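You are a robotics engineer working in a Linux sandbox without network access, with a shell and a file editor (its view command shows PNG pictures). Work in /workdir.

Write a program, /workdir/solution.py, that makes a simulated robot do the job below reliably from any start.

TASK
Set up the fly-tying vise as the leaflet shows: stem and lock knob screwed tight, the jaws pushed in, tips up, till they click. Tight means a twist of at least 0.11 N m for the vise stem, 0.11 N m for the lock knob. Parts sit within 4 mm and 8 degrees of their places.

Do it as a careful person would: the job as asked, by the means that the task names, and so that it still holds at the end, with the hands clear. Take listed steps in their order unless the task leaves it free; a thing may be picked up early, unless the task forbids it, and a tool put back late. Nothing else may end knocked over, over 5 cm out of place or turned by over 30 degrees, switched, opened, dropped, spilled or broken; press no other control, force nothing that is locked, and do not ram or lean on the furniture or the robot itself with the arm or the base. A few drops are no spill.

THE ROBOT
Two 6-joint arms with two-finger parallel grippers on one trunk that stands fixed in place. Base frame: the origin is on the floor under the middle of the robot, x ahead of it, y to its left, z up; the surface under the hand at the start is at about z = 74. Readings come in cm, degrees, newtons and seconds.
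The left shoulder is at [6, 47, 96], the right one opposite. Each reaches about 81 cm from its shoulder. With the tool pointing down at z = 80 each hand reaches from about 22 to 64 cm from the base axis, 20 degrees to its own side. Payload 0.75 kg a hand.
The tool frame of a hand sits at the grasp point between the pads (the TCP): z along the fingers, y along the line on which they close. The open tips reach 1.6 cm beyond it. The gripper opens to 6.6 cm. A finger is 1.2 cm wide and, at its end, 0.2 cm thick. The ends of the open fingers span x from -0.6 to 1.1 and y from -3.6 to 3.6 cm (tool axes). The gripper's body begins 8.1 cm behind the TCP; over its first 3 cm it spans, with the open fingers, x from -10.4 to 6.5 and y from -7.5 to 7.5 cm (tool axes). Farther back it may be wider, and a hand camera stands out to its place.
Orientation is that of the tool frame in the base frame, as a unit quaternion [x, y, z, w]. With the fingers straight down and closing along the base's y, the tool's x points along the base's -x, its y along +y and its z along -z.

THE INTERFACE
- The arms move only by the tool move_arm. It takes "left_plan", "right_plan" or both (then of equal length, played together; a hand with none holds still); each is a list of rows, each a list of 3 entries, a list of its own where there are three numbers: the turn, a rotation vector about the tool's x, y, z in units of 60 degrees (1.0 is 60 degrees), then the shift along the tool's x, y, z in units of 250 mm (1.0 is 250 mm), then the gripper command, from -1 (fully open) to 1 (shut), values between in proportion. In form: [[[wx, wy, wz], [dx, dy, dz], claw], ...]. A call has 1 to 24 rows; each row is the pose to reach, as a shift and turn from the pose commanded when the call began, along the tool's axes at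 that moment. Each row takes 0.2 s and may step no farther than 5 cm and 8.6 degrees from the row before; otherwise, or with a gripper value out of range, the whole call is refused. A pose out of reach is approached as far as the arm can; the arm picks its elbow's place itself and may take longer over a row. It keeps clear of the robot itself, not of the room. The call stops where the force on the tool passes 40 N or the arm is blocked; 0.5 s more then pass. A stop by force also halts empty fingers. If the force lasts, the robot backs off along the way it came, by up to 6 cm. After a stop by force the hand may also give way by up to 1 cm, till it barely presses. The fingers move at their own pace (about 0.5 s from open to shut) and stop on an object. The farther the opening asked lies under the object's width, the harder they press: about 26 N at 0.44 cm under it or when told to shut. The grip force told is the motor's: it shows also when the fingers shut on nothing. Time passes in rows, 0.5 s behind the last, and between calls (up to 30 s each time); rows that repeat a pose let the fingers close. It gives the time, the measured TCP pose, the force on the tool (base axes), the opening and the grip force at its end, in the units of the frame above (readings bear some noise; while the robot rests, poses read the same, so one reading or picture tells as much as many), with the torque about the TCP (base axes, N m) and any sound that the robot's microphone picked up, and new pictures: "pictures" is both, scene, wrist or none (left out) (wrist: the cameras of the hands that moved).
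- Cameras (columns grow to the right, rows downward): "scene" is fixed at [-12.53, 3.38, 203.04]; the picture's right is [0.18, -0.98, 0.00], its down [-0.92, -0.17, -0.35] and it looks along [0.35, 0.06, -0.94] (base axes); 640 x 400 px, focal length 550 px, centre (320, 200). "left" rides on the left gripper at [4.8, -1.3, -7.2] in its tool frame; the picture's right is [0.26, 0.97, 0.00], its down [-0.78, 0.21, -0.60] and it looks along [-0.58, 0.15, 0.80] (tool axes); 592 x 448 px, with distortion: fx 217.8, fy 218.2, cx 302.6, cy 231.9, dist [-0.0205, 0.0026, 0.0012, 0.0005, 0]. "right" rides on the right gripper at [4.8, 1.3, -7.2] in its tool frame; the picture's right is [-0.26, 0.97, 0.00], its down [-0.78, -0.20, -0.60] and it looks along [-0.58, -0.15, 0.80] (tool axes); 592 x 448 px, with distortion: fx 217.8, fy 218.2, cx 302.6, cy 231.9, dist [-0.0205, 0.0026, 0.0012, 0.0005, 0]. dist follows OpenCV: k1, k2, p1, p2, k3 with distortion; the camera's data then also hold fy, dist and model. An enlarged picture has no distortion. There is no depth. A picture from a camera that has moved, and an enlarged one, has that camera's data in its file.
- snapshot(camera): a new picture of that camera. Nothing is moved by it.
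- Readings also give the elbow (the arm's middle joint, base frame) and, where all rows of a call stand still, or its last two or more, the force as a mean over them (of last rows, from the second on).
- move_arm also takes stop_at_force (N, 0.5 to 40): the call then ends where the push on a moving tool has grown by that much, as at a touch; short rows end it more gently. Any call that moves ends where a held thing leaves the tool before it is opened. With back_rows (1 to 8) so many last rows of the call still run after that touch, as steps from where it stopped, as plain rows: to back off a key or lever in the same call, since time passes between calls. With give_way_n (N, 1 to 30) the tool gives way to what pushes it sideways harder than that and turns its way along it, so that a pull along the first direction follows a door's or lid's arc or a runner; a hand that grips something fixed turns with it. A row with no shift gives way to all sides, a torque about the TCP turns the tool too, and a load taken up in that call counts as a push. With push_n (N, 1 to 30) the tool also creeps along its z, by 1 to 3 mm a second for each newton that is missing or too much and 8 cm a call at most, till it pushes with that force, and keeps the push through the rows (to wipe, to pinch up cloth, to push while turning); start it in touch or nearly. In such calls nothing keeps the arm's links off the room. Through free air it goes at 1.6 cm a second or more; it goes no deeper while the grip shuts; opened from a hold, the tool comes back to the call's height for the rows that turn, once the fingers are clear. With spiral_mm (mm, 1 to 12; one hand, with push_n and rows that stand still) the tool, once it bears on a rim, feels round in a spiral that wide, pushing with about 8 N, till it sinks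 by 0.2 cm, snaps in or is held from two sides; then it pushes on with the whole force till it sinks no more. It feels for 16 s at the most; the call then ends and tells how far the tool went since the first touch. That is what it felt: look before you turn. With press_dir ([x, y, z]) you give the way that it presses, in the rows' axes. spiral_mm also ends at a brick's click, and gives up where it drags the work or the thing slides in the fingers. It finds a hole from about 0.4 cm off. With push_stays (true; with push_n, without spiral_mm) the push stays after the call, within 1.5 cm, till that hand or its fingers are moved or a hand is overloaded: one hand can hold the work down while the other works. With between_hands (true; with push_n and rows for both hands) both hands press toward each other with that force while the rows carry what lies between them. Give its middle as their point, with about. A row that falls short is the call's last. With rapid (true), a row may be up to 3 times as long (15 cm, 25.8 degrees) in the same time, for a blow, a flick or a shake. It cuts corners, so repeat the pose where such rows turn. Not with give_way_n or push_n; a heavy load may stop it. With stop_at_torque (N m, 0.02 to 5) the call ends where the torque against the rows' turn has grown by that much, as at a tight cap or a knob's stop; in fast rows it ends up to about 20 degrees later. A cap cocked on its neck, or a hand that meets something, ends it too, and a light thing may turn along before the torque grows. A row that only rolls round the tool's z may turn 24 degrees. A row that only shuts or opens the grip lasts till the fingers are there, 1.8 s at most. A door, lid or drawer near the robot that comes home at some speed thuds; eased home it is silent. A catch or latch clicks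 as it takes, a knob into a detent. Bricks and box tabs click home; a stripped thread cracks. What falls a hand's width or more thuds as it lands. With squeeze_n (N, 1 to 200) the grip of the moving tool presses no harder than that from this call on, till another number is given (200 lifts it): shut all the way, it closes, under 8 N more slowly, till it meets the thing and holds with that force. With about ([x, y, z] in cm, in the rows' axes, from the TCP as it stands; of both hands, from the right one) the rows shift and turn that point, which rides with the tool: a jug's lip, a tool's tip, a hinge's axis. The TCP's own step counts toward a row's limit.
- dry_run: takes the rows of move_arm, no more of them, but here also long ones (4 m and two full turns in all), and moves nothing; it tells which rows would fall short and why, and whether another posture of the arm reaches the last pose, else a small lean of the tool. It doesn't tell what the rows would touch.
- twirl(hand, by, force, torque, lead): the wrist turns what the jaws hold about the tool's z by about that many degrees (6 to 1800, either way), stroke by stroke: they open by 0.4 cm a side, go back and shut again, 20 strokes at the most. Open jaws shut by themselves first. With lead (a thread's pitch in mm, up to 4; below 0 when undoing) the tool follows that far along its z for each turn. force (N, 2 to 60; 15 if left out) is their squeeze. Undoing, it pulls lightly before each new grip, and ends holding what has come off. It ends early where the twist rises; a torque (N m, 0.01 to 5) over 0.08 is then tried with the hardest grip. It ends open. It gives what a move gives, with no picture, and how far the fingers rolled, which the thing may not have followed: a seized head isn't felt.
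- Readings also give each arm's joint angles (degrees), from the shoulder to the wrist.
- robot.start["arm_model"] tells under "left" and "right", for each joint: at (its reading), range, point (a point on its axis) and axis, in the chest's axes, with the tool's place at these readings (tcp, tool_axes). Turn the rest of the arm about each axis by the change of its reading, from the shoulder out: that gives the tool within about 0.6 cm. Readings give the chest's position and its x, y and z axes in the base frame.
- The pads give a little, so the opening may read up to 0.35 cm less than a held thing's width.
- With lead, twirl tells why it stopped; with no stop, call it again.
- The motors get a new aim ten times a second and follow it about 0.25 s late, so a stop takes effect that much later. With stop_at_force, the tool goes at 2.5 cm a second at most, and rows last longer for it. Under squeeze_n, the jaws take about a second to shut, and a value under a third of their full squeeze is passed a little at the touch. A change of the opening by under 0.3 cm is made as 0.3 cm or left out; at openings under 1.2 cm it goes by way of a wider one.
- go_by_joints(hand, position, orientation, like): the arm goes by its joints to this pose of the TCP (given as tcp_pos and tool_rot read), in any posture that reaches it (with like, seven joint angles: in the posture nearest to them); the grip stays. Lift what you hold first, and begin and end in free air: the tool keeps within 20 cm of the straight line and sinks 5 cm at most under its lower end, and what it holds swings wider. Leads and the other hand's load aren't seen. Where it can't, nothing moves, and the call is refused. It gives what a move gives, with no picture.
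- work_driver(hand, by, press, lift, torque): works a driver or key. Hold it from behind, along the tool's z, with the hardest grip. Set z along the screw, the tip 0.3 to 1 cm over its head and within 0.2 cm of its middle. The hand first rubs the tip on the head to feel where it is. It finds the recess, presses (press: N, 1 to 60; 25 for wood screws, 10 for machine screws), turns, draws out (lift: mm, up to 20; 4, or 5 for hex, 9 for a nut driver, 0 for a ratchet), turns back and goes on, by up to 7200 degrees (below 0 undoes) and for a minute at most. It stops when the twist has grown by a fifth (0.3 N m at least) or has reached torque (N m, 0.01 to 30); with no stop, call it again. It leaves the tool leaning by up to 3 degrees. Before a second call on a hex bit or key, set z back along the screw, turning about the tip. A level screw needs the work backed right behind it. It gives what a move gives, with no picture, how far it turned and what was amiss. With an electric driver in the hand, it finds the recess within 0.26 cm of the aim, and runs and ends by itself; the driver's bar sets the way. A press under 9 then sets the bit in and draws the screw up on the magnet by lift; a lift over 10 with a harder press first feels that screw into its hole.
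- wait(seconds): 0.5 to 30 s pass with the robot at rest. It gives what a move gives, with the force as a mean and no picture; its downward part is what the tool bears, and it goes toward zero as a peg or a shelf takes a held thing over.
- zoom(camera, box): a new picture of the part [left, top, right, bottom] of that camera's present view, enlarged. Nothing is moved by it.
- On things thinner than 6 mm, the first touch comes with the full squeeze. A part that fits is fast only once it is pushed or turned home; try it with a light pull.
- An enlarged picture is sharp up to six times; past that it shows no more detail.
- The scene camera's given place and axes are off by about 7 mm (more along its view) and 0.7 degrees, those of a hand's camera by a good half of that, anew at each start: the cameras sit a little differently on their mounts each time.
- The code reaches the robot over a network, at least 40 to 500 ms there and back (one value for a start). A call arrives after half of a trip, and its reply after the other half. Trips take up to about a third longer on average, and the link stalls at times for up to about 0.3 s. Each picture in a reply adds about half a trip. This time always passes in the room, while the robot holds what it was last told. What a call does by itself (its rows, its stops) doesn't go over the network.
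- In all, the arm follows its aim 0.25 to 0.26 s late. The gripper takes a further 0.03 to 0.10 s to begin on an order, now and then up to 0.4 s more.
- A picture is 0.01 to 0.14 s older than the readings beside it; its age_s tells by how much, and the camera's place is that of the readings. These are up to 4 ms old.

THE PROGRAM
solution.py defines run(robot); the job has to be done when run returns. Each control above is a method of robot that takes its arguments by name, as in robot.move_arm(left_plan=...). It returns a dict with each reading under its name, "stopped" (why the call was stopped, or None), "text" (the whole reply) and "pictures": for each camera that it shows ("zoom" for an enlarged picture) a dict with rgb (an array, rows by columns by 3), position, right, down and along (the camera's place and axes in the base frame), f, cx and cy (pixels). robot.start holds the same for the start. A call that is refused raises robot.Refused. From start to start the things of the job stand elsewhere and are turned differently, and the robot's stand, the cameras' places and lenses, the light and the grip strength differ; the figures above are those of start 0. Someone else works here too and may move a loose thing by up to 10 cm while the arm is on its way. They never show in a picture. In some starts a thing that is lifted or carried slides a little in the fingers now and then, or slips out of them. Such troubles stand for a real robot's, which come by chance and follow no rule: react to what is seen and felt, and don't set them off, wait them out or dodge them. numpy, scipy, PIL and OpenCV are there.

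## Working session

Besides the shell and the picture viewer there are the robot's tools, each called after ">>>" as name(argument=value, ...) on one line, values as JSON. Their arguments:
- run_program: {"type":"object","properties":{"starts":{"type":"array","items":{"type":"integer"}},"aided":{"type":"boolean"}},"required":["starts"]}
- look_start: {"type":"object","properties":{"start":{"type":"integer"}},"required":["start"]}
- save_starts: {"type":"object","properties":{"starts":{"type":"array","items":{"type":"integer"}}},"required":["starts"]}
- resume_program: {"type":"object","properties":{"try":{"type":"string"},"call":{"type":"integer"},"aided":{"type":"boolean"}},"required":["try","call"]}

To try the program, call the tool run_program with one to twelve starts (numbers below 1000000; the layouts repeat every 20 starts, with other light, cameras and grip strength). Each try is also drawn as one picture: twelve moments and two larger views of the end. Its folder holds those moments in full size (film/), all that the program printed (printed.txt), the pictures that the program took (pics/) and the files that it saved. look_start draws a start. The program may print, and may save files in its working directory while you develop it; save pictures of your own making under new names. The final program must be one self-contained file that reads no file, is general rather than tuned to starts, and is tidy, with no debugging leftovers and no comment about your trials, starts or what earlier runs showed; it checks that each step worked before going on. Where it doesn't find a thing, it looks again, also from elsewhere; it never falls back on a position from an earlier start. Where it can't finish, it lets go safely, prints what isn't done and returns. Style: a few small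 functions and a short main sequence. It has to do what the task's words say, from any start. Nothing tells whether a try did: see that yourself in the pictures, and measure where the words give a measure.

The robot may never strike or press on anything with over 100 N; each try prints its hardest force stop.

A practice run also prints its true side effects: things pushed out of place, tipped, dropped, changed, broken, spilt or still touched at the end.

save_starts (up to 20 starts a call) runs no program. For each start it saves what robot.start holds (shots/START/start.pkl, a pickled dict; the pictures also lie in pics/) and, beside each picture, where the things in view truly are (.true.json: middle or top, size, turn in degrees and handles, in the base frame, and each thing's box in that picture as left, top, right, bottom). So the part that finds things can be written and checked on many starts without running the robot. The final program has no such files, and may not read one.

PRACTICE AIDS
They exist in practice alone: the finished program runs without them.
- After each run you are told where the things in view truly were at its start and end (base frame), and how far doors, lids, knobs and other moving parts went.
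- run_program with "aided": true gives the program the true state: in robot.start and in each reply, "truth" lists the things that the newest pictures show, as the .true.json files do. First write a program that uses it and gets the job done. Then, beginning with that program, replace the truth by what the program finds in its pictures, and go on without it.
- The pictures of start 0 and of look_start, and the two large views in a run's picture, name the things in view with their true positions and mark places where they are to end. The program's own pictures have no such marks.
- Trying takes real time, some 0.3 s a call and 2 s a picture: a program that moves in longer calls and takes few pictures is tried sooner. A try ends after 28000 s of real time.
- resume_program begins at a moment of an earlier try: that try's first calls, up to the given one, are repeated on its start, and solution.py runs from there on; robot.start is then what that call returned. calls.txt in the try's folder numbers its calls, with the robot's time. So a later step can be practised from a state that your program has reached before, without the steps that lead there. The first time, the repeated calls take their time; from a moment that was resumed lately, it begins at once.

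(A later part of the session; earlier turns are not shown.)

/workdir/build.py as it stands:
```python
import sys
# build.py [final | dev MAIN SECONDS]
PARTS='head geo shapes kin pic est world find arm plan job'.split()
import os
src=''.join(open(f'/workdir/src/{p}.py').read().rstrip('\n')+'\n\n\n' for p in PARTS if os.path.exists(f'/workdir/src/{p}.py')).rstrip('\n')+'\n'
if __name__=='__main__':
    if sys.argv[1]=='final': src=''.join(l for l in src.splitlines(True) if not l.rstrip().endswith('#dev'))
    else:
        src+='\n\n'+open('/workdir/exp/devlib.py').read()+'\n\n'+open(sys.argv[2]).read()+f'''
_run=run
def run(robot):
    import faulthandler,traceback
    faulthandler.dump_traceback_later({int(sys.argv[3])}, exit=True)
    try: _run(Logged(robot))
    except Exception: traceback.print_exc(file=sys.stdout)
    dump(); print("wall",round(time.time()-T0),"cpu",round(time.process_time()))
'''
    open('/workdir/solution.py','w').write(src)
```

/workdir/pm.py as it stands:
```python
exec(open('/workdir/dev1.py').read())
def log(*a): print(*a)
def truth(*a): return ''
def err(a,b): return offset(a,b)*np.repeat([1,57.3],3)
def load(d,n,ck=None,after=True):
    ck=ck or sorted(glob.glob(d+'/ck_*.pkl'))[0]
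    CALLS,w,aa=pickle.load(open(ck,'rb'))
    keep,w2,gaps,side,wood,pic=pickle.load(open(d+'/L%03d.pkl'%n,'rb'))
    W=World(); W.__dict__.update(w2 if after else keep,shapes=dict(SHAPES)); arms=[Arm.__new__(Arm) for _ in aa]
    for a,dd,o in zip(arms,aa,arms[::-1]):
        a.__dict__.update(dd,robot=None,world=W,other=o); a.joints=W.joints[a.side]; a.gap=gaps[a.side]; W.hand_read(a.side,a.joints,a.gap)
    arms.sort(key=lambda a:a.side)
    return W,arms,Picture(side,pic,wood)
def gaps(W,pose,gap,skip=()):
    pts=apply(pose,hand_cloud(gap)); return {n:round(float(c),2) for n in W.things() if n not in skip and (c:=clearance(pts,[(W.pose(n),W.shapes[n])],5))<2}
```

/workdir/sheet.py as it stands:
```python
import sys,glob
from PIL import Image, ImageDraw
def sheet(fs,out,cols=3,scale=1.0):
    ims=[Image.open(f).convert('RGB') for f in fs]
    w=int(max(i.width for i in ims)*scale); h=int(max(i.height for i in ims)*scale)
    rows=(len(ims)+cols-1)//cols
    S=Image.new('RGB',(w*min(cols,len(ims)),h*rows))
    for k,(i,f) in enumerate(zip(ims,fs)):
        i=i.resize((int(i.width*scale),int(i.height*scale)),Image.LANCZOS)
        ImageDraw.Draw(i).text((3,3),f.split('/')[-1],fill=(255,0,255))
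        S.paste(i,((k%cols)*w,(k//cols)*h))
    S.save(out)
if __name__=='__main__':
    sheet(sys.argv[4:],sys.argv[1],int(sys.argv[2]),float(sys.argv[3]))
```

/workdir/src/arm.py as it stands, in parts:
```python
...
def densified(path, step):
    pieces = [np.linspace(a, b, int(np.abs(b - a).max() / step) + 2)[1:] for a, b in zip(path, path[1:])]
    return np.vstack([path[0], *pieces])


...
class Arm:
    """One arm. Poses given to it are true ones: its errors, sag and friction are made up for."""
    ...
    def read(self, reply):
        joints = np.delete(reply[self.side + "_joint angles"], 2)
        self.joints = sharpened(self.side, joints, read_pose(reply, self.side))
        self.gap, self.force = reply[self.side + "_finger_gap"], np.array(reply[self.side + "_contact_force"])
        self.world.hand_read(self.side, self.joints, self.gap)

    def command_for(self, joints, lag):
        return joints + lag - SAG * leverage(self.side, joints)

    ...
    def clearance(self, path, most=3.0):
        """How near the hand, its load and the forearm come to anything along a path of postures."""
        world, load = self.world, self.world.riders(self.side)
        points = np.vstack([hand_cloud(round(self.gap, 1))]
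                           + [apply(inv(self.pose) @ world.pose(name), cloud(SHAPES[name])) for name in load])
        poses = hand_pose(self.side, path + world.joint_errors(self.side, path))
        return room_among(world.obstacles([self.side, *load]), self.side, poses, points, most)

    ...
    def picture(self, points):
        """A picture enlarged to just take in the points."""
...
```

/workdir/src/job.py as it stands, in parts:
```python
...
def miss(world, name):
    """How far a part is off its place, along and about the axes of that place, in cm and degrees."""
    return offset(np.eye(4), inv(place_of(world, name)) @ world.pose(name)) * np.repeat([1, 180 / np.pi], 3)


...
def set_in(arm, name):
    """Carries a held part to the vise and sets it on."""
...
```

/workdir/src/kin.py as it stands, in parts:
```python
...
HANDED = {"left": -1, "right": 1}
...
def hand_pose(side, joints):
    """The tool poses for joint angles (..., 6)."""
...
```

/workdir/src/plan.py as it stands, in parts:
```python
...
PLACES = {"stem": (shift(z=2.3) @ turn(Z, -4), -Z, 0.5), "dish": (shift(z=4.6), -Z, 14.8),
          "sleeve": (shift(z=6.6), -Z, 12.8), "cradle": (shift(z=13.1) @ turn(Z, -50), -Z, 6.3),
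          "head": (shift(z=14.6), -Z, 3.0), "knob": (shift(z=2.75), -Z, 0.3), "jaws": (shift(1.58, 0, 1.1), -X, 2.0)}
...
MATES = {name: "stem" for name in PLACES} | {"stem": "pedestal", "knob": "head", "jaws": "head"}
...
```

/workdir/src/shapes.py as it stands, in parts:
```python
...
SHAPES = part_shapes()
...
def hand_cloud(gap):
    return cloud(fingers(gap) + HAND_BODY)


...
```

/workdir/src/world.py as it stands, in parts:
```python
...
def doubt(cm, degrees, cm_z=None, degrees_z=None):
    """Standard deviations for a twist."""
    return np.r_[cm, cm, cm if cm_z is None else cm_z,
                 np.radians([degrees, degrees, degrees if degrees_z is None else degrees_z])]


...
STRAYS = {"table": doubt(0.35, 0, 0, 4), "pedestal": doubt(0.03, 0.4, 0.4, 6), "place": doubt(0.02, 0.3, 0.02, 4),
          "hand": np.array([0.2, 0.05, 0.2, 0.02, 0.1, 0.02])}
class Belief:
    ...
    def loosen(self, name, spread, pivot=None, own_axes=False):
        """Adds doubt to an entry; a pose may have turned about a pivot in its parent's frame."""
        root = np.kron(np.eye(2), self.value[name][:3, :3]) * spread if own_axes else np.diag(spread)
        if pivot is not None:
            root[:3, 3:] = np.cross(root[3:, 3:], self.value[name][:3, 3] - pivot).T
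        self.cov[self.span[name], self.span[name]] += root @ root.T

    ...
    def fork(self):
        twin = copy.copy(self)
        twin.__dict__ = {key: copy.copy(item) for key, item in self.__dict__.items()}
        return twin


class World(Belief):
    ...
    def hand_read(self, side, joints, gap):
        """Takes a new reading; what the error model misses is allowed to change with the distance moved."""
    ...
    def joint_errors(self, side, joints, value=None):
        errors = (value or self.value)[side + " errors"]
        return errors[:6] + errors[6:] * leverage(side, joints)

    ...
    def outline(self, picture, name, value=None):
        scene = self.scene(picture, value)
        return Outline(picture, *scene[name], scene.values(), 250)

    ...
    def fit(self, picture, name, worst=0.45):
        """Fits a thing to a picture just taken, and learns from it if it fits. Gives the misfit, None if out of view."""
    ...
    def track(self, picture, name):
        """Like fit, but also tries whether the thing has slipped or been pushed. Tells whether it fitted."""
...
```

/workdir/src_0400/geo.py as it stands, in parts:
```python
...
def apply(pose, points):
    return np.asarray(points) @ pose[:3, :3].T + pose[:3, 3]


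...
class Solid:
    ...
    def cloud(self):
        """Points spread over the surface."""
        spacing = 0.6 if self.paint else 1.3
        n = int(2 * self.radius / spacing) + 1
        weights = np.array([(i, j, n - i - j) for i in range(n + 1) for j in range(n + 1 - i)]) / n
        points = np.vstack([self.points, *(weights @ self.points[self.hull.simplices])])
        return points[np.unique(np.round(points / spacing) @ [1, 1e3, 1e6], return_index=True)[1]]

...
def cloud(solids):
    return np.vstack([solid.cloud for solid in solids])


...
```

View /workdir/s1.jpg

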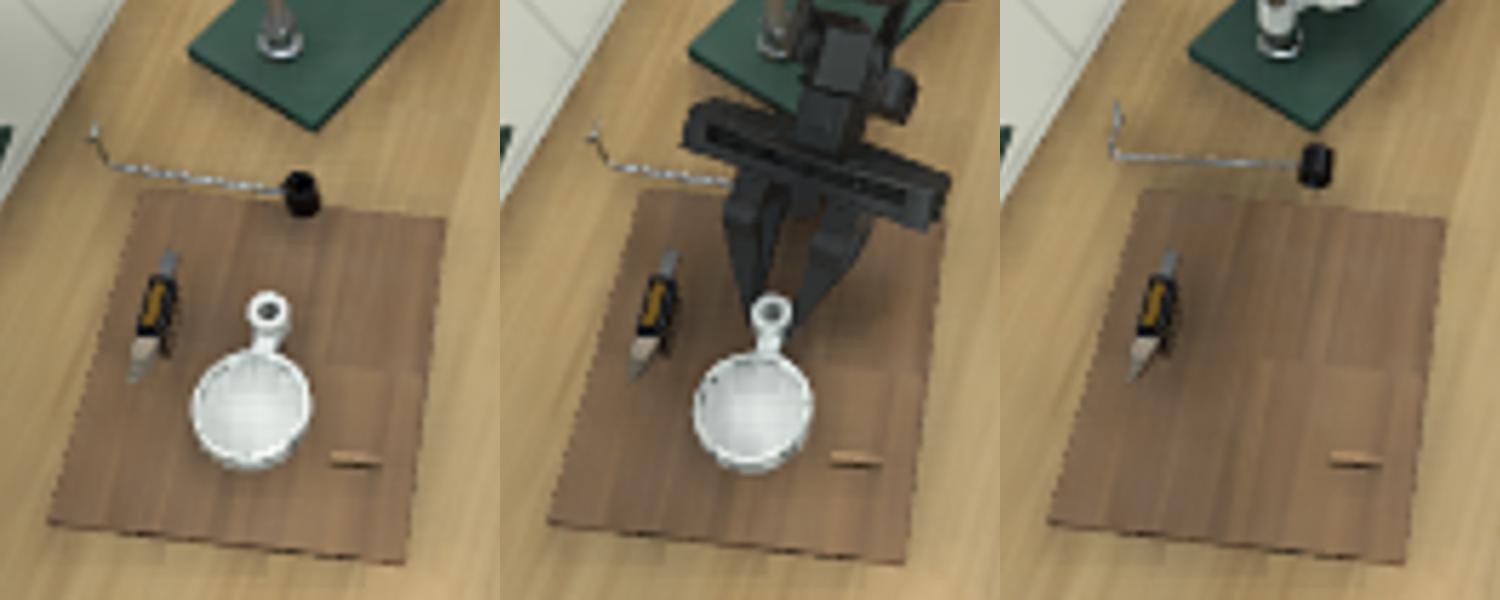

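```bash
cd /workdir && sed -n '114,120p' runs/038_start3/calls.txt | cut -c1-300; cat > t_b.py <<'E'
exec(open('/workdir/pm.py').read())
W,arms,p=load('runs/038_start3',115)
a=arms[0]; a.aim=a.command_for(a.joints,a.lag)
class Stop(Exception): pass
def follow(self,path,speed=21,touching=False):
    print(np.round(path,1))
    P=densified(path,2.5)
    for j in P[:25]:
        pose=hand_pose('left',j+W.joint_errors('left',j))
        pts=apply(pose@W.value['dish'],cloud(SHAPES['dish']))
        print(np.round(pose[:3,3],1),gaps(W,pose,a.gap,('left','dish')),'dish->cradle %.2f'%clearance(pts,[(W.pose('cradle'),SHAPES['cradle'])],6),'hand->cradle %.2f'%clearance(apply(pose,hand_cloud(2.0)),[(W.pose('cradle'),SHAPES['cradle'])],6))
    raise Stop
Arm.follow=follow
try: set_in(a,'dish')
except Stop: pass
E
export OMP_NUM_THREADS=1 OPENBLAS_NUM_THREADS=1; timeout 100 python3 t_b.py
```

```text
114 205.2 s move_arm
115 205.6 s zoom
116 210.4 s move_arm
117 214.1 s move_arm
118 218.0 s move_arm
119 218.4 s zoom
120 219.5 s zoom
[[ 38.3  35.2 104.6 -35.2  73.7 -32.9]
 [ 38.3  35.2 104.6 -35.2  73.7 -32.9]
 [ 38.3  13.2 109.6 -35.2  73.7 -32.9]
 [ 20.7  13.4  68.8  43.3  95.3  76.1]
 [ 20.7  35.4  63.8  43.3  95.3  76.1]]
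[39.9 34.3 79.6] {} dish->cradle 6.00 hand->cradle 4.10
[39.9 34.3 79.6] {} dish->cradle 6.00 hand->cradle 4.10
[40.1 34.1 80.9] {} dish->cradle 5.91 hand->cradle 5.47
[40.3 33.9 82.3] {} dish->cradle 6.00 hand->cradle 6.00
[40.5 33.8 83.6] {} dish->cradle 6.00 hand->cradle 6.00
[40.6 33.7 85. ] {} dish->cradle 6.00 hand->cradle 6.00
[40.7 33.6 86.3] {} dish->cradle 6.00 hand->cradle 6.00
[40.7 33.6 87.6] {} dish->cradle 6.00 hand->cradle 6.00
[40.7 33.6 88.9] {} dish->cradle 6.00 hand->cradle 6.00
[40.7 33.6 90.3] {} dish->cradle 6.00 hand->cradle 6.00
[40.6 33.6 91.5] {} dish->cradle 6.00 hand->cradle 6.00
[40.6 33.4 91.7] {} dish->cradle 6.00 hand->cradle 6.00
[40.5 33.2 91.8] {} dish->cradle 6.00 hand->cradle 6.00
[40.5 33.  91.9] {} dish->cradle 6.00 hand->cradle 6.00
[40.4 32.7 92.1] {} dish->cradle 6.00 hand->cradle 6.00
[40.4 32.4 92.2] {} dish->cradle 6.00 hand->cradle 6.00
[40.4 32.1 92.4] {} dish->cradle 6.00 hand->cradle 6.00
[40.4 31.8 92.6] {} dish->cradle 6.00 hand->cradle 6.00
[40.3 31.5 92.8] {} dish->cradle 6.00 hand->cradle 6.00
[40.3 31.1 93. ] {} dish->cradle 6.00 hand->cradle 6.00
[40.3 30.8 93.3] {} dish->cradle 6.00 hand->cradle 6.00
[40.3 30.4 93.5] {} dish->cradle 6.00 hand->cradle 6.00
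[40.3 30.1 93.8] {} dish->cradle 6.00 hand->cradle 6.00
[40.3 29.7 94.1] {} dish->cradle 6.00 hand->cradle 6.00
[40.4 29.3 94.4] {} dish->cradle 6.00 hand->cradle 6.00
```

```bash
cd /workdir && sed -n '/CHECKPOINT knob_1/,$p' runs/038_start5/log.txt | grep -v 'turn ' | cut -c1-290 | head -64
```

```text
[290 591s] CHECKPOINT knob_1
[290 591s] plan knob right 3.69 [0.   0.82 1.43] tilt -50
[294 606s] look right knob knob 0.18 0.21 |stem board 0.22 moved [-0.04 -0.17 -0.23  0.13  0.01  0.02]
[296 609s] look right knob knob 0.24 0.20 |stem board 0.37 moved [ 0.09  0.   -0.02 -0.14  0.2  -0.07]
[298 613s] grip knob 2.26 [-0.59  0.11  1.6 ]
[300 614s] look right knob knob 0.24 0.25 |stem board 0.23 moved [ 0.14  0.   -0.02 -0.03 -1.05 -0.23]
[300 614s] CHECKPOINT knob_2
[305 630s] look left knob knob 0.07 |head 0.17 0.16 |stem board 0.21 |dish 0.08 |cradle 0.25 |sleeve -0.12 |stem 0.38 moved [ 0.03 -0.19 -0.04 -0.02  0.89 -0.25]
[306 630s] look right knob knob 0.18 0.19 |head 0.29 0.26 |pedestal 0.10 |jaws board 0.17 |dish 0.09 |cradle 0.35 |sleeve 0.65 moved [-0.02 -0.    0.03  0.15 -0.06  0.05]
[308 635s] look left knob knob 0.27 0.25 |head 0.22 0.23 moved [ 0.26 -0.27  0.03 -0.01  1.25  0.19]
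[309 635s] look right knob knob 0.29 0.26 |head 0.55 0.38 0.40 moved [ 0.01  0.02 -0.01  0.03 -0.05 -0.12]
[311 641s] look left knob knob 0.22 0.18 |head 0.18 0.17 moved [ 0.19 -0.26  0.06  0.6  -0.23 -0.73]
[312 641s] look right knob knob 0.31 0.24 |head 0.41 0.35 0.31 moved [ 0.1   0.03 -0.09 -0.07 -1.55  0.2 ]
[312 641s] peck knob [-0.43  0.53  0.41  0.71 -2.75  0.03] sunk -1.00 trim [0. 0. 0.] [0.5, -1.7, 6.9]  TRUE ped (44.5 13.0 75.4; 2.0) knob [-0.   -0.06 19.9 ] yaw 53 tilt 0
[314 645s] look left knob knob 0.28 0.21 |head 0.20 0.19 moved [ 0.5  -0.31 -0.15 -0.17  0.02 -0.44]
[315 645s] look right knob knob 0.30 0.24 |head 0.38 0.36 0.41 moved [ 0.25  0.04 -0.14  0.26 -0.97  0.95]
[322 663s] look left knob knob 0.20 0.24 |head 0.29 0.23 moved [ 0.28 -0.25 -0.16 -0.2   1.35  0.52]
[323 663s] look right knob knob 0.27 0.26 |head 0.43 0.39 0.37 moved [-0.08 -0.    0.04  0.15 -0.21  0.3 ]
[323 663s] peck knob [-0.04  0.05  0.24 -0.64 -0.51 -0.22] sunk 0.06 trim [ 0.15 -0.19  0.  ] [8.9, 5.7, -2.7]  TRUE ped (44.7 13.4 75.5; 6.0) knob [ 0.28 -0.01 20.  ] yaw 47 tilt 1
[325 669s] look left knob knob 0.23 0.19 |head 0.23 0.16 moved [ 0.32  0.09  0.02  0.29  0.69 -1.24]
[326 669s] look right knob knob 0.26 0.25 |head 0.40 0.33 0.32 moved [ 0.    0.01 -0.   -0.01 -0.06  0.12]
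[326 669s] peck knob [-0.04  0.07  0.31  0.21 -0.39  0.5 ] sunk -0.01 trim [ 0.15 -0.19  0.  ] [-1.1, -7.5, -1.3]  TRUE ped (44.7 13.4 75.4; 6.0) knob [-0.02  0.02 19.9 ] yaw 47 tilt 0
[328 674s] look left knob knob 0.21 0.21 |head 0.71 0.25 moved [ 0.04 -0.56 -0.38 -0.47  0.53  1.95]
[329 674s] look right knob knob 0.23 0.24 |head 0.68 0.32 0.32 moved [ 0.    0.01 -0.01 -0.15  0.14 -0.15]
[333 684s] look left knob knob 0.19 0.15 |head 0.32 0.24 moved [ 0.34  0.05 -0.38 -0.01 -0.12 -0.1 ]
[334 684s] look right knob knob 0.28 0.26 |head 0.34 0.29 moved [-0.02  0.01  0.01 -0.15 -0.02 -0.11]
[334 684s] peck knob [-0.02  0.07  0.29  0.41 -0.71  0.34] sunk 0.01 trim [ 0.17 -0.21  0.  ] [7.0, 6.2, -7.9]  TRUE ped (44.9 14.0 75.7; 10.0) knob [ 0.74 -0.04 20.3 ] yaw 43 tilt 2
[336 690s] look left knob knob 0.25 0.19 |head 0.26 0.26 moved [ 0.35 -0.09  0.15 -0.06  0.29 -1.58]
[337 690s] look right knob knob 0.27 0.25 |head 0.37 0.29 moved [ 0.19  0.05  0.12 -0.52 -0.37  0.38]
[337 690s] peck knob [-0.02  0.04  0.25  0.05 -0.76  0.25] sunk 0.05 trim [ 0.17 -0.21  0.  ] [2.8, -0.8, -4.4]  TRUE ped (44.9 14.0 75.5; 10.0) knob [ 0.43 -0.08 20.1 ] yaw 42 tilt 1
[339 694s] look left knob knob 0.25 0.18 |head 0.52 0.41 0.38 moved [-0.25 -0.63 -0.3  -1.34  2.    3.52]
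[340 694s] look right knob knob 0.33 0.29 |head 0.85 0.43 0.31 moved [-0.16 -0.01 -0.06 -0.46 -0.26 -0.27]
[341 700s]    stop at {'left': [-1.2, 17.7, 0.0, 107.8, 73.7, 76.0, -118.2], 'right': [56.9, 62.1, 0.0, 13.1, 3.8, 50.7, 158.4]} {'left': [0.0, 0.0, -0.2], 'right': [-0.4, -2.0, -0.2]}
[341 700s]    ! move_arm stopped in row 4 (right hand): the held thing left the tool; the commanded pose is now the measured one ['stopped in row 4 (right hand): the held thing left the tool; the commanded pose is now the measured one']
[341 700s] TROUBLE the right arm was stopped: stopped in row 4 (right hand): the held thing left the tool; the commanded pose is now the measured one
[351 720s] discover knob [-0.22, -0.2, -0.02, -0.23, -0.15, -0.21, 0.07] ('pedestal', array([  49.56,   14.74,   93.02,    0.17,   -1.39, -160.02])) {'knob': ([49.0, 16.0, 93.9], -127.0, 0)}
[371 753s] discover knob [-0.14, -0.08, -0.07, -0.25, -0.11, -0.05, 0.11] ('pedestal', array([  49.29,   13.7 ,   93.35,    0.38,   -3.77, -159.76])) {'knob': ([49.0, 16.0, 93.9], -127.0, 0)}
[391 788s] discover knob [-0.12, -0.01, -0.65, -0.17, -0.25, -0.14, -0.13] ('table', array([  55.53,   11.43,   75.33,  100.85,   41.77, -100.85])) {'knob': ([49.0, 16.0, 93.9], -127.0, 0)}
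[411 822s] discover knob [-1.2, -1.25, -1.17, -0.78, -0.12, -0.49, -0.09] ('pedestal', array([  49.22,   13.63,   93.12,    4.57,   -1.11, -157.93])) {'knob': ([49.0, 16.0, 93.9], -127.0, 0)}
[411 822s] TROUBLE not found: knob
[433 858s] discover knob [-0.16, -0.14, -0.1, -0.08, -0.23, -0.78, -0.04] ('pedestal', array([  49.22,   13.63,   93.12,    4.57,   -1.11, -157.93])) {'knob': ([49.0, 16.0, 93.9], -127.0, 0)}
[453 893s] discover knob [-0.24, -0.24, -0.17, -0.22, -0.2, -0.22, 0.08] ('pedestal', array([  49.28,   13.72,   93.33,    1.4 ,   -3.49, -158.04])) {'knob': ([49.0, 16.0, 93.9], -127.0, 0)}
[473 928s] discover knob [-1.23, -1.24, -0.11, -0.05, -0.03, -1.17, -0.13] ('table', array([  53.75,    8.96,   75.33,  119.28,   15.7 , -119.28])) {'knob': ([49.0, 16.0, 93.9], -127.0, 0)}
[473 928s] TROUBLE not found: knob
[495 963s] discover knob [-0.72, -0.11, -0.17, -0.17, -0.25, -0.12, 0.09] ('pedestal', array([  49.25,   13.67,   93.37,    1.54,   -3.88, -158.44])) {'knob': ([49.0, 16.0, 93.9], -127.0, 0)}
[515 998s] discover knob [-0.01, -0.03, -0.14, -0.11, -0.24, -0.23, -0.01] ('table', array([ 54.22,  10.71,  75.33, -35.18,  84.93,  35.18])) {'knob': ([49.0, 16.0, 93.9], -127.0, 0)}
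[535 1031s] discover knob [-1.2, -0.62, -0.14, -1.15, -0.81, -0.56, -0.02] ('pedestal', array([  49.29,   13.68,   93.37,    2.51,   -4.17, -158.5 ])) {'knob': ([49.0, 16.0, 93.9], -127.0, 0)}
[535 1031s] TROUBLE not found: knob
[557 1066s] discover knob [-0.02, -0.13, -0.18, -0.09, -0.05, -0.07, 0.09] ('pedestal', array([  49.31,   13.64,   93.36,    1.98,   -4.31, -159.14])) {'knob': ([49.0, 16.0, 93.9], -127.0, 0)}
[577 1100s] discover knob [-0.03, -0.01, -0.16, -0.11, -0.21, -0.22, 0.13] ('pedestal', array([  49.26,   13.69,   93.34,    2.36,   -3.99, -159.  ])) {'knob': ([49.0, 16.0, 93.9], -127.0, 0)}
[577 1100s] CHECKPOINT knob_7
[579 1105s] look right knob knob 0.51 0.46 0.35 |head 0.12 moved [-0.74  0.63  2.4   1.37  1.7   2.97]
[584 1116s] look left head head 1.00 0.74 0.22 |pedestal 0.50 -0.13 moved [  1.96   1.35   0.08   1.35   1.31 -12.61]
[588 1123s] look left head head 0.73 0.28 |pedestal -0.05 moved [ 0.76  0.57  0.09  1.25  0.46 11.28]
[590 1128s] straddle [ 0.12  0.05  0.17 -0.21  0.   -0.07] [ 0.11  0.01 -0.01  3.12 -0.52  0.07]  TRUE ped (45.1 14.9 75.4; 17.0) knob [-0.05  0.09 19.9 ] yaw 36 tilt 0
[596 1135s] TROUBLE the grip on the knob has slipped
[603 1146s] look left pedestal pedestal 0.01 moved [ 1.05  1.65 -0.38 -0.81  0.3  -1.18]
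[604 1146s] look right pedestal pedestal 0.10 |stem 0.47 0.39 moved [ 0.17  0.31  0.43 -0.43  0.68  0.42]
[604 1146s] discover knob [0.37] ('pedestal', array([  49.63,   15.85,   93.24,    1.68,    0.28, -160.27])) {'knob': ([49.0, 16.1, 93.8], -157.0, 0)}
[604 1146s] CHECKPOINT knob_9
[607 1152s] look right knob knob 0.16 0.14 |head 0.16 0.17 moved [-0.03  0.03  0.33  0.11  0.43  0.26]
[612 1161s] look left head head 0.26 0.26 |pedestal -0.08 moved [ 0.12  0.29  0.18  0.29  0.35 -0.01]
[614 1164s] look left head head 0.25 0.24 |pedestal -0.05 moved [ 0.1   0.02 -0.    0.15  0.15  0.06]
[615 1166s] straddle [-0.07  0.06 -0.08 -0.22  0.14  0.1 ] [-0.04  0.01  0.02 -0.54 -0.44  0.16]  TRUE ped (45.1 15.0 75.4; 17.0) knob [-0.05  0.09 19.8 ] yaw 6 tilt 0
```

```bash
cd /workdir && sed -n '/^\[590 /,$p' runs/038_start5/log.txt | cut -c1-200 | head -60; python3 sheet.py s1.jpg 3 0.58 runs/038_start5/L{300_r_knob,308_l_knob,309_r_knob,311_l_knob,312_r_knob,325_l_knob}.jpg
```

```text
[590 1128s] straddle [ 0.12  0.05  0.17 -0.21  0.   -0.07] [ 0.11  0.01 -0.01  3.12 -0.52  0.07]  TRUE ped (45.1 14.9 75.4; 17.0) knob [-0.05  0.09 19.9 ] yaw 36 tilt 0
[596 1135s] TROUBLE the grip on the knob has slipped
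[603 1146s] look left pedestal pedestal 0.01 moved [ 1.05  1.65 -0.38 -0.81  0.3  -1.18]
[604 1146s] look right pedestal pedestal 0.10 |stem 0.47 0.39 moved [ 0.17  0.31  0.43 -0.43  0.68  0.42]
[604 1146s] discover knob [0.37] ('pedestal', array([  49.63,   15.85,   93.24,    1.68,    0.28, -160.27])) {'knob': ([49.0, 16.1, 93.8], -157.0, 0)}
[604 1146s] CHECKPOINT knob_9
[607 1152s] look right knob knob 0.16 0.14 |head 0.16 0.17 moved [-0.03  0.03  0.33  0.11  0.43  0.26]
[612 1161s] look left head head 0.26 0.26 |pedestal -0.08 moved [ 0.12  0.29  0.18  0.29  0.35 -0.01]
[614 1164s] look left head head 0.25 0.24 |pedestal -0.05 moved [ 0.1   0.02 -0.    0.15  0.15  0.06]
[615 1166s] straddle [-0.07  0.06 -0.08 -0.22  0.14  0.1 ] [-0.04  0.01  0.02 -0.54 -0.44  0.16]  TRUE ped (45.1 15.0 75.4; 17.0) knob [-0.05  0.09 19.8 ] yaw 6 tilt 0
[622 1176s] turn 139 twist 0.00 idle 0.03 lag -0.4 gap 2.29 z 94.85 [0.24 0.18]
[627 1186s] turn 409 twist 0.01 idle 0.03 lag -0.7 gap 2.29 z 95.13 [0.3  0.19]
[632 1197s] turn 679 twist 0.05 idle 0.03 lag -0.6 gap 2.23 z 95.09 [0.52 0.38]
[636 1204s] TROUBLE the grip on the knob has slipped
[642 1213s] END  TRUE ped (45.2 15.2 75.4; 19.0) stem [-0.02  0.01 10.6 ] yaw -174 tilt 0 dish [3.75 0.19 5.6 ] yaw -178 tilt 0 sleeve [-0.02  0.01  9.9 ] yaw 14 tilt 0 cradle [ 4.53 -3.99 15.3 ] yaw 
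```

View /workdir/s1.jpg

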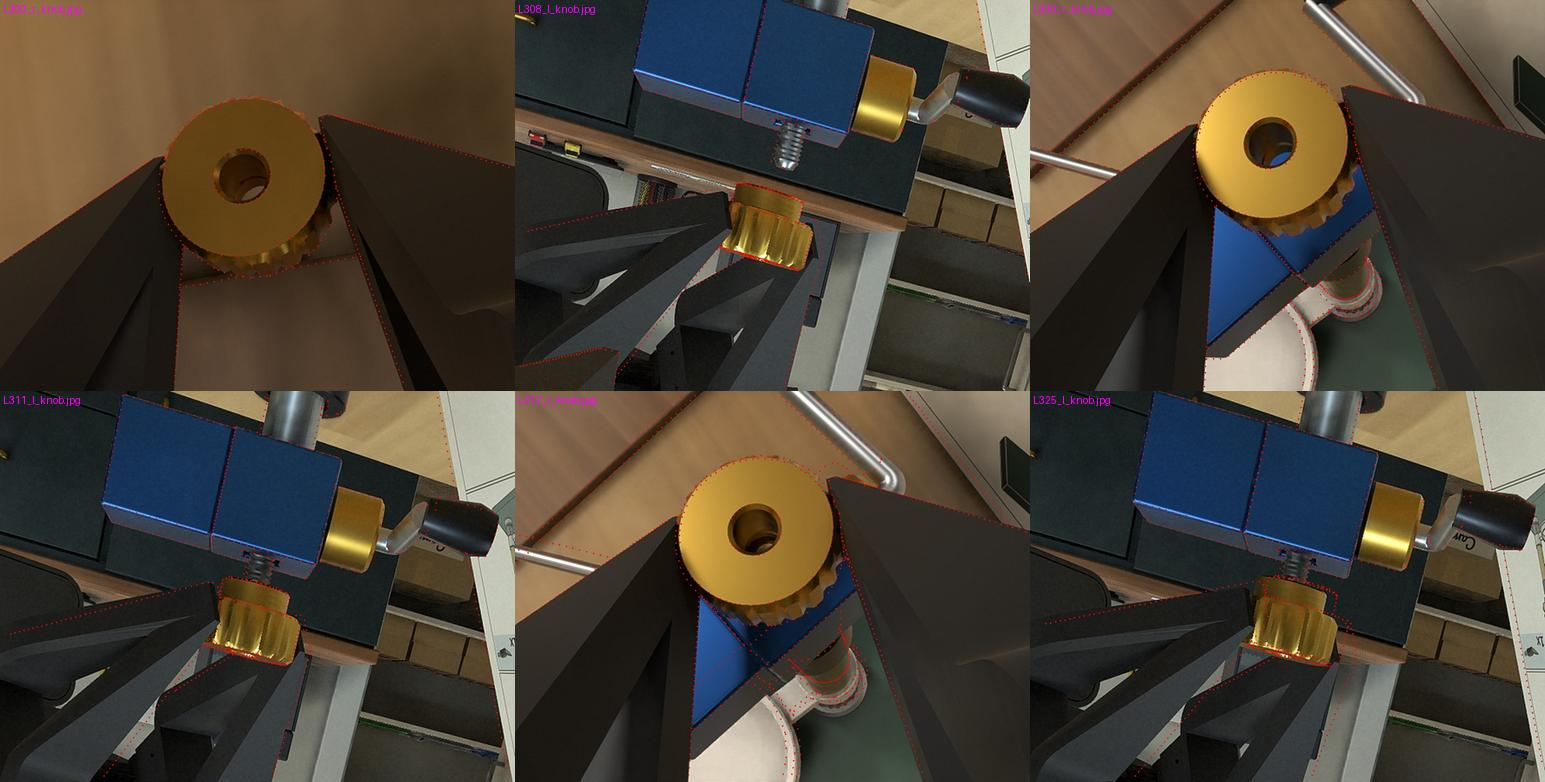

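```bash
cd /workdir && cat t_knob.py; cat dev1.py | head -30; grep -c 'peck knob' runs/03[3-8]*/log.txt; grep -c 'peck ' runs/03[3-8]*/log.txt | paste -sd' '
```

```text
exec(open('/workdir/pm.py').read())
import re
np.set_printoptions(precision=2, suppress=True, linewidth=200)
for d in sys.argv[1:]:
    L=open(d+'/log.txt').read().split('\n')
    pecks=[i for i,l in enumerate(L) if 'peck knob' in l]
    first=max(i for i,l in enumerate(L[:pecks[0]]) if 'grip knob' in l)
    print('==',d); W=None; k=0
    for l in L[first:pecks[-1]+1]:
        n=int(l[1:].split()[0])
        if ' look ' in l:
            W2,arms,p=load(d,n,after=False)
            if W is None: W=W2
            for a in arms: W.hand_read(a.side,a.joints,a.gap)
            if k>=3 and p.side!=W.parent['knob']:
                for s in HANDED: W.loosen(s,doubt(0.08,0.1))
                W.loosen('knob',doubt(0.04,0.3)); W.loosen('pedestal',doubt(0.08,0,0,0.5))
            names=['knob']+['head']*(k>0)+['pedestal']*(k in(1,2))
            m=[W.fork().fit(p,'knob')]; r=[W.track(p,x) for x in names]; k+=1
            if k>1: print(n,p.side,'%.2f'%(m[0] or 9),r,miss(W,'knob')[:5],'head',err(np.eye(4),W.value['head']))
        elif 'peck' in l: print('   OLD',l[l.index('peck'):l.index('trim')],l[l.rindex('knob'):])
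import build,json,glob,pickle,time,sys,os
exec(build.src)
from PIL import Image
np.set_printoptions(precision=2, suppress=True, linewidth=190)
NAMES={'vise pedestal':'pedestal','vise stem board':'stem board','vise jaws board':'jaws board','leaflet':'leaflet','clippings dish':'dish','spacer sleeve':'sleeve','bobbin cradle':'cradle','rotary head':'head','vise stem':'stem','lock knob':'knob','vise jaws':'jaws'}
def truth0(s):
    T={}
    for c in ('scene','left','right'):
        for t in json.load(open(f'/workdir/shots/{s%20}/pics/000_{c}.true.json'))['things']: T[NAMES.get(t['name'])]=t
    return T
def init_pose(n,t):
    c=shift(*t['centre']); y=turn(Z,t['yaw'])
    if n=='pedestal': return c@y@turn(Z,180)@shift(-4,0,-1.4)
    if n=='dish': return c@y@turn(Z,180)@shift(-3.75,0,-1)
    if n=='sleeve': return c@y@turn(Y,t['tilt'])@shift(z=-3.25)
    if n=='cradle': return c@y@turn(Y,-t['tilt'])@turn(Z,180)@shift(-6,0,-2.4)
    if n=='head': return c@y@turn(Z,16)@shift(0.35,1.35,-1.1)
    if n=='stem': return c@y@shift(z=-8.8)
    if n=='knob': return c@y@turn(X,t['tilt'])@shift(z=-0.75)
    if n=='jaws': return c@y@turn(Z,9)@shift(-4.6,0,-0.6)
    if n=='leaflet': return c@y@turn(Z,90)@shift(-9.65,0,-13.3)
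    return shift(*t['centre'][:2],74)@y
def middle(name,pose):
    p=np.vstack([s.points for s in SHAPES[name]]); return apply(pose,(p.min(0)+p.max(0))/2)
def draw(W,pic,k=2):
    im=cv2.resize(pic.rgb,None,fx=k,fy=k,interpolation=cv2.INTER_CUBIC)
    for n in W.things():
        if any(s.paint for s in W.shapes[n]):
            for u in W.outline(pic,n).pixels: cv2.circle(im,tuple(int(x) for x in np.round((u+0.5)*k-0.5)),1,(255,0,0),-1)
    return im
runs/033_start11/log.txt:1
runs/033_start15/log.txt:3
runs/034_start0/log.txt:1
runs/034_start4/log.txt:1
runs/035_start19/log.txt:0
runs/035_start20/log.txt:0
runs/036_start0/log.txt:0
runs/036_start39/log.txt:0
runs/037_start13/log.txt:1
runs/037_start18/log.txt:1
runs/037_start7/log.txt:1
runs/037_start9/log.txt:1
runs/038_start1/log.txt:1
runs/038_start2/log.txt:1
runs/038_start3/log.txt:0
runs/038_start5/log.txt:5
runs/033_start11/log.txt:10 runs/033_start15/log.txt:15 runs/034_start0/log.txt:10 runs/034_start4/log.txt:7 runs/035_start19/log.txt:1 runs/035_start20/log.txt:3 runs/036_start0/log.txt:1 runs/036_start39/log.txt:1 runs/037_start13/log.txt:7 runs/037_start18/log.txt:12 runs/037_start7/log.txt:8 runs/037_start9/log.txt:6 runs/038_start1/log.txt:9 runs/038_start2/log.txt:9 runs/038_start3/log.txt:3 runs/038_start5/log.txt:11
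```

```bash
cd /workdir && cp -r src src_0440 && cat > t_mate.py <<'E'
exec(open('/workdir/pm.py').read())
import re
np.set_printoptions(precision=2, suppress=True, linewidth=200)
V=sys.argv[1]
def joint(self,picture,names,pen=0.04):
    trials=[]
    for stray in 0,1,3:
        trial=self.fork()
        for side in {picture.side}|({self.parent[n] for n in names}&set(HANDED)):
            trial.loosen(side, stray*doubt(0.25,0.4)*any(self.parent[n]!=picture.side for n in names))
        for name in names:
            parent="place" if name in self.placed else self.parent[name]
            trial.loosen(name, stray*STRAYS.get(parent,STRAYS["hand"]), np.zeros(3) if parent in HANDED else None)
        m=[trial.fit(picture,n,0.45 if self.outline(picture,n).shown>0.35 or V=='B' else 0.3) for n in names]
        m=np.array([0.45 if x is None else min(x,0.45) for x in m])
        trials.append((m.sum()+pen*stray,trial,m))
        if m.max()<0.12+0.2*stray: break
    _,t,m=min(trials,key=lambda t:t[0]); self.__dict__=t.__dict__
    return m
OFF={'stem':(0,0,8.8),'dish':(3.75,0,1),'sleeve':(0,0,3.25),'cradle':(6,0,2.4),'knob':(0,0,0.75)}
out=[]
for d in sys.argv[2:]:
    L=open(d+'/log.txt').read().split('\n')
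    for name in ('dish','sleeve','knob','stem'):
        pecks=[i for i,l in enumerate(L) if 'peck '+name in l]
        if not pecks: continue
        g=[i for i,l in enumerate(L[:pecks[0]]) if 'grip '+name in l]
        if not g: continue
        first=max(g); ends=[i for i,l in enumerate(L) if i>first and ('TROUBLE' in l or name+'_in' in l)]
        last=max(i for i in pecks if i<min(ends+[1e9]))
        looks=[i for i in range(first,last) if ' look ' in L[i]]
        # start from the state before the first inspect
        k0=[i for i in looks if i<pecks[0]][-4]
        W=None; pair=[]
        for i in range(k0,last+1):
            l=L[i]
            if not l.startswith('['): continue
            n=int(l[1:].split()[0])
            if ' look ' in l:
                W2,arms,p=load(d,n,after=False)
                if W is None: W=W2; W.placed|=set(list(PLACES)[:list(PLACES).index(name)]); fresh=False
                pair.append((arms,p))
                if len(pair)==2:
                    for a in pair[1][0]: W.hand_read(a.side,a.joints,a.gap)
                    if fresh:
                        for s in HANDED: W.loosen(s,doubt(0.08,0.1))
                        W.loosen(name,doubt(0.04,0.3)); W.loosen('pedestal',doubt(0.08,0,0,0.5))
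                    fresh=True; info=''
                    for arms,p in pair if V=='A' else pair[::-1]:
                        if V in 'AR': [W.track(p,x) for x in (name,MATES[name])]
                        else: info+=' %s %s %.2f'%(p.side[0],joint(W,p,[name,MATES[name]]),W.outline(p,MATES[name]).shown)
                    pair=[]
            elif 'peck' in l:
                t=np.array(re.findall(r'\[([^\]]*)\]',l[l.rindex(' '+name+' '):])[0].split(),float)
                e=apply(inv(W.pose('pedestal'))@W.pose(name),OFF[name])-t
                if name=='dish': e[:2]=np.nan
                out.append((name,e)); print(d[5:],n,name,e,'miss',miss(W,name)[:3],info,flush=True)
for name in OFF:
    E=np.array([e for n,e in out if n==name])
    if len(E): print(V,name,len(E),'median',np.nanmedian(E,0),'rms',np.sqrt(np.nanmean(E**2,0)),'max',np.nanmax(np.abs(E),0))
E
export OMP_NUM_THREADS=1 OPENBLAS_NUM_THREADS=1; R="runs/033_start11 runs/033_start15 runs/034_start0 runs/034_start4 runs/037_start13 runs/037_start18 runs/037_start7 runs/037_start9 runs/038_start1 runs/038_start2 runs/038_start3 runs/038_start5"; (timeout 500 python3 t_mate.py A $R > /tmp/mA.txt 2>&1 &  timeout 500 python3 t_mate.py C $R > /tmp/mC.txt 2>&1; wait); grep -v Warn /tmp/mA.txt | tail -6;  grep -v Warn /tmp/mC.txt | tail -6; paste <(grep knob /tmp/mA.txt | cut -c1-75) <(grep knob /tmp/mC.txt | cut -c20-) | column -t -s$'\t'
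```

```text
  if len(E): print(V,name,len(E),'median',np.nanmedian(E,0),'rms',np.sqrt(np.nanmean(E**2,0)),'max',np.nanmax(np.abs(E),0))
  if len(E): print(V,name,len(E),'median',np.nanmedian(E,0),'rms',np.sqrt(np.nanmean(E**2,0)),'max',np.nanmax(np.abs(E),0))
A stem 20 median [ 0.02  0.   -0.01] rms [0.06 0.04 0.03] max [0.22 0.11 0.05]
A dish 12 median [ nan  nan 0.08] rms [ nan  nan 0.09] max [ nan  nan 0.16]
A sleeve 12 median [-0.01 -0.02  0.07] rms [0.11 0.1  0.09] max [0.22 0.17 0.14]
A knob 17 median [ 0.01  0.01 -0.03] rms [0.16 0.15 0.13] max [0.51 0.53 0.38]
  if len(E): print(V,name,len(E),'median',np.nanmedian(E,0),'rms',np.sqrt(np.nanmean(E**2,0)),'max',np.nanmax(np.abs(E),0))
  if len(E): print(V,name,len(E),'median',np.nanmedian(E,0),'rms',np.sqrt(np.nanmean(E**2,0)),'max',np.nanmax(np.abs(E),0))
C stem 20 median [ 0.01 -0.02 -0.03] rms [0.09 0.08 0.06] max [0.27 0.26 0.18]
C dish 12 median [ nan  nan 0.07] rms [ nan  nan 0.09] max [ nan  nan 0.18]
C sleeve 12 median [-0.01  0.01  0.07] rms [0.11 0.1  0.08] max [0.2  0.2  0.13]
C knob 17 median [ 0.01  0.01 -0.08] rms [0.19 0.11 0.16] max [0.61 0.36 0.48]bash: column: command not found
```

```bash
cd /workdir && paste <(grep knob /tmp/mA.txt | cut -c1-75) <(grep knob /tmp/mC.txt | cut -d' ' -f4-) ; paste <(grep stem /tmp/mA.txt | cut -c1-75) <(grep stem /tmp/mC.txt | cut -d' ' -f4-)
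```

```text
033_start11 294 knob [-0.   -0.04 -0.09] miss [-0.01  0.04  0.05] 	[-0.01 -0.04 -0.11] miss [-0.02  0.04  0.05]  r [0.25 0.16] 0.60 l [0.2  0.28] 0.98
033_start15 299 knob [ 0.07 -0.05 -0.03] miss [-0.1  -0.22  0.34] 	[ 0.06 -0.04 -0.08] miss [-0.11 -0.21  0.33]  r [0.29 0.26] 0.86 l [0.2  0.37] 0.95
033_start15 302 knob [ 0.06 -0.04  0.06] miss [-0.11 -0.21  0.33] 	[ 0.05 -0.04  0.02] miss [-0.11 -0.21  0.33]  r [0.29 0.26] 0.86 l [0.19 0.37] 0.95
033_start15 309 knob [ 0.06  0.01 -0.01] miss [-0.06  0.01  0.06] 	[ 0.09  0.01 -0.07] miss [-0.02  0.02  0.04]  r [0.35 0.22] 0.89 l [0.17 0.35] 0.97
034_start0 286 knob [ 0.05  0.04 -0.01] miss [0.01 0.02 0.04] 	[ 0.05  0.03 -0.01] miss [-0.    0.03  0.04]  l [0.29 0.2 ] 0.54 r [0.35 0.22] 0.96
034_start4 311 knob [ 0.01  0.2  -0.1 ] miss [-0.01  0.12  0.06] 	[ 0.01  0.36 -0.06] miss [-0.01  0.42  0.07]  r [0.23 0.19] 0.28 l [0.24 0.25] 0.97
037_start13 260 knob [-0.02  0.01  0.1 ] miss [ 0.31 -0.23  0.47] 	[-0.07 -0.   -0.03] miss [ 0.29 -0.21  0.34]  r [0.32 0.06] 0.65 l [0.2  0.34] 0.93
037_start18 274 knob [-0.04 -0.04 -0.07] miss [ 0.04 -0.07  0.09] 	[-0.03  0.01 -0.11] miss [ 0.02 -0.03  0.05]  r [0.14 0.14] 0.39 l [0.17 0.19] 0.97
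037_start7 272 knob [ 0.1   0.01 -0.11] miss [ 0.01 -0.04  0.05] 	[ 0.23  0.03 -0.13] miss [0.02 0.08 0.04]  r [0.33 0.08] 1.00 l [0.04 0.24] 0.97
037_start9 308 knob [ 0.11  0.06 -0.02] miss [0.2  0.22 0.29] 	[ 0.11  0.07 -0.02] miss [0.2  0.21 0.29]  l [0.26 0.23] 0.68 r [0.1  0.26] 0.97
038_start1 283 knob [ 0.09 -0.12 -0.09] miss [ 0.05 -0.02  0.04] 	[ 0.09 -0.12 -0.08] miss [ 0.04 -0.03  0.04]  l [0.36 0.15] 0.73 r [0.26 0.34] 0.96
038_start2 270 knob [ 0.02 -0.09 -0.04] miss [ 0.01 -0.04  0.06] 	[-0.03  0.03 -0.03] miss [-0.11  0.03  0.06]  r [0.13 0.13] 0.46 l [0.21 0.27] 0.96
038_start5 312 knob [-0.01  0.13  0.04] miss [-0.09  0.03  0.19] 	[-0.    0.08 -0.09] miss [-0.05 -0.01  0.06]  r [0.24 0.33] 0.45 l [0.21 0.18] 0.98
038_start5 323 knob [-0.22  0.06 -0.01] miss [-0.04  0.05  0.25] 	[-0.22 -0.11 -0.18] miss [ 0.02 -0.11  0.07]  r [0.27 0.35] 0.46 l [0.23 0.2 ] 0.94
038_start5 326 knob [-0.02  0.53  0.38] miss [-0.35  0.49  0.52] 	[ 0.05 -0.12 -0.09] miss [ 0.02 -0.09  0.06]  r [0.25 0.36] 0.46 l [0.21 0.17] 0.97
038_start5 334 knob [-0.51  0.1  -0.24] miss [-0.04  0.07  0.33] 	[-0.61 -0.06 -0.48] miss [ 0.02 -0.09  0.06]  r [0.27 0.29] 0.49 l [0.19 0.25] 0.93
038_start5 337 knob [-0.31  0.07 -0.08] miss [-0.04  0.04  0.33] 	[-0.34  0.01 -0.3 ] miss [-0.   -0.05  0.05]  r [0.25 0.27] 0.48 l [0.22 0.26] 0.92
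A knob 17 median [ 0.01  0.01 -0.03] rms [0.16 0.15 0.13] max [0.51 0.53 0.	median [ 0.01  0.01 -0.08] rms [0.19 0.11 0.16] max [0.61 0.36 0.48]
033_start11 56 stem [-0.08 -0.02 -0.01] miss [ 0.01 -0.01 -0.01] 	[-0.15 -0.02 -0.06] miss [ 0.02  0.08 -0.06]  r [0.23 0.06] 0.66 l [0.27 0.45] 0.53
033_start15 43 stem [-0.01 -0.02 -0.  ] miss [ 0.11 -0.23  0.5 ] 	[-0.   -0.06 -0.03] miss [ 0.11 -0.2   0.47]  r [ 0.23 -0.05] 0.32 l [0.41 0.12] 0.39
033_start15 46 stem [-0.04 -0.01 -0.01] miss [ 0.12 -0.23  0.5 ] 	[-0.04 -0.03 -0.03] miss [ 0.1  -0.21  0.48]  r [ 0.21 -0.05] 0.33 l [0.3  0.09] 0.38
033_start15 53 stem [ 0.02 -0.05  0.01] miss [ 0.   -0.    0.01] 	[-0.   -0.05  0.02] miss [-0.   -0.02  0.02]  r [ 0.25 -0.06] 0.30 l [0.37 0.16] 0.37
034_start0 42 stem [ 0.06  0.04 -0.03] miss [-0.24 -0.19  0.47] 	[ 0.11  0.13 -0.07] miss [-0.15 -0.21  0.43]  l [ 0.33 -0.05] 0.23 r [0.34 0.23] 0.40
034_start0 45 stem [ 0.04  0.06 -0.04] miss [-0.24 -0.15  0.48] 	[ 0.27  0.26 -0.18] miss [ 0.15 -0.14  0.32]  l [ 0.34 -0.03] 0.23 r [0.42 0.27] 0.40
034_start0 51 stem [-0.04 -0.05  0.01] miss [-0.   -0.02  0.01] 	[ 0.01 -0.08 -0.01] miss [ 0.03 -0.04 -0.01]  l [ 0.29 -0.08] 0.21 r [0.33 0.27] 0.40
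034_start4 41 stem [-0.01  0.   -0.02] miss [ 0.01  0.   -0.02] 	[ 0.01 -0.02 -0.04] miss [ 0.04 -0.01 -0.04]  r [ 0.3  -0.04] 0.24 l [0.2  0.19] 0.71
037_start13 42 stem [ 0.04  0.05 -0.05] miss [ 0.05 -0.02 -0.05] 	[ 0.1   0.01 -0.  ] miss [ 0.    0.01 -0.  ]  r [0.21 0.11] 0.41 l [0.19 0.23] 0.71
037_start18 56 stem [0.01 0.06 0.02] miss [ 0.48 -0.25  0.52] 	[ 0.04 -0.08 -0.03] miss [ 0.48 -0.22  0.47]  r [ 0.21 -0.04] 0.31 l [0.26 0.15] 0.64
037_start18 62 stem [ 0.01 -0.01  0.02] miss [0.01 0.02 0.02] 	[-0.02 -0.03 -0.02] miss [-0.    0.01 -0.02]  r [ 0.22 -0.07] 0.28 l [0.2 0.3] 0.69
037_start7 63 stem [0.06 0.01 0.03] miss [-0.02 -0.01  0.03] 	[ 0.06 -0.01  0.02] miss [-0.01 -0.01  0.02]  l [0.21 0.  ] 0.16 r [0.24 0.15] 0.41
037_start9 60 stem [-0.02 -0.01  0.02] miss [-0.05 -0.    0.02] 	[-0.01 -0.05 -0.  ] miss [-0.02  0.01 -0.  ]  l [ 0.13 -0.16] 0.15 r [0.2  0.19] 0.43
038_start1 43 stem [-0.22  0.    0.  ] miss [-0.25  0.02  0.  ] 	[-0.14 -0.03 -0.05] miss [-0.19 -0.01 -0.05]  r [0.21 0.26] 0.38 l [0.25 0.14] 0.40
038_start2 42 stem [ 0.02  0.01 -0.04] miss [-0.01 -0.3   0.47] 	[ 0.02  0.02 -0.04] miss [-0.01 -0.31  0.47]  r [ 0.26 -0.01] 0.31 l [0.28 0.12] 0.68
038_start2 45 stem [ 0.02 -0.11 -0.03] miss [-0.04 -0.27  0.48] 	[-0.03 -0.08 -0.02] miss [-0.05 -0.29  0.48]  r [ 0.31 -0.01] 0.31 l [0.28 0.12] 0.67
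038_start2 52 stem [ 0.04 -0.   -0.01] miss [-0.01  0.   -0.01] 	[ 0.04  0.01 -0.01] miss [-0.01 -0.01 -0.01]  r [ 0.22 -0.06] 0.30 l [0.26 0.19] 0.70
038_start3 43 stem [ 0.05 -0.01  0.01] miss [-0.01  0.    0.01] 	[ 0.15 -0.05  0.05] miss [-0.04 -0.06  0.05]  l [ 0.25 -0.03] 0.15 r [0.25 0.05] 0.33
038_start5 58 stem [ 0.07  0.05 -0.05] miss [-0.07  0.35  0.45] 	[ 0.05  0.04 -0.08] miss [-0.    0.34  0.42]  r [0.21 0.09] 0.37 l [ 0.31 -0.01] 0.38
038_start5 65 stem [-0.02  0.03 -0.02] miss [ 0.    0.01 -0.02] 	[-0.01  0.06 -0.02] miss [ 0.02 -0.   -0.02]  r [0.19 0.04] 0.40 l [0.21 0.04] 0.38
A stem 20 median [ 0.02  0.   -0.01] rms [0.06 0.04 0.03] max [0.22 0.11 0.	median [ 0.01 -0.02 -0.03] rms [0.09 0.08 0.06] max [0.27 0.26 0.18]
```

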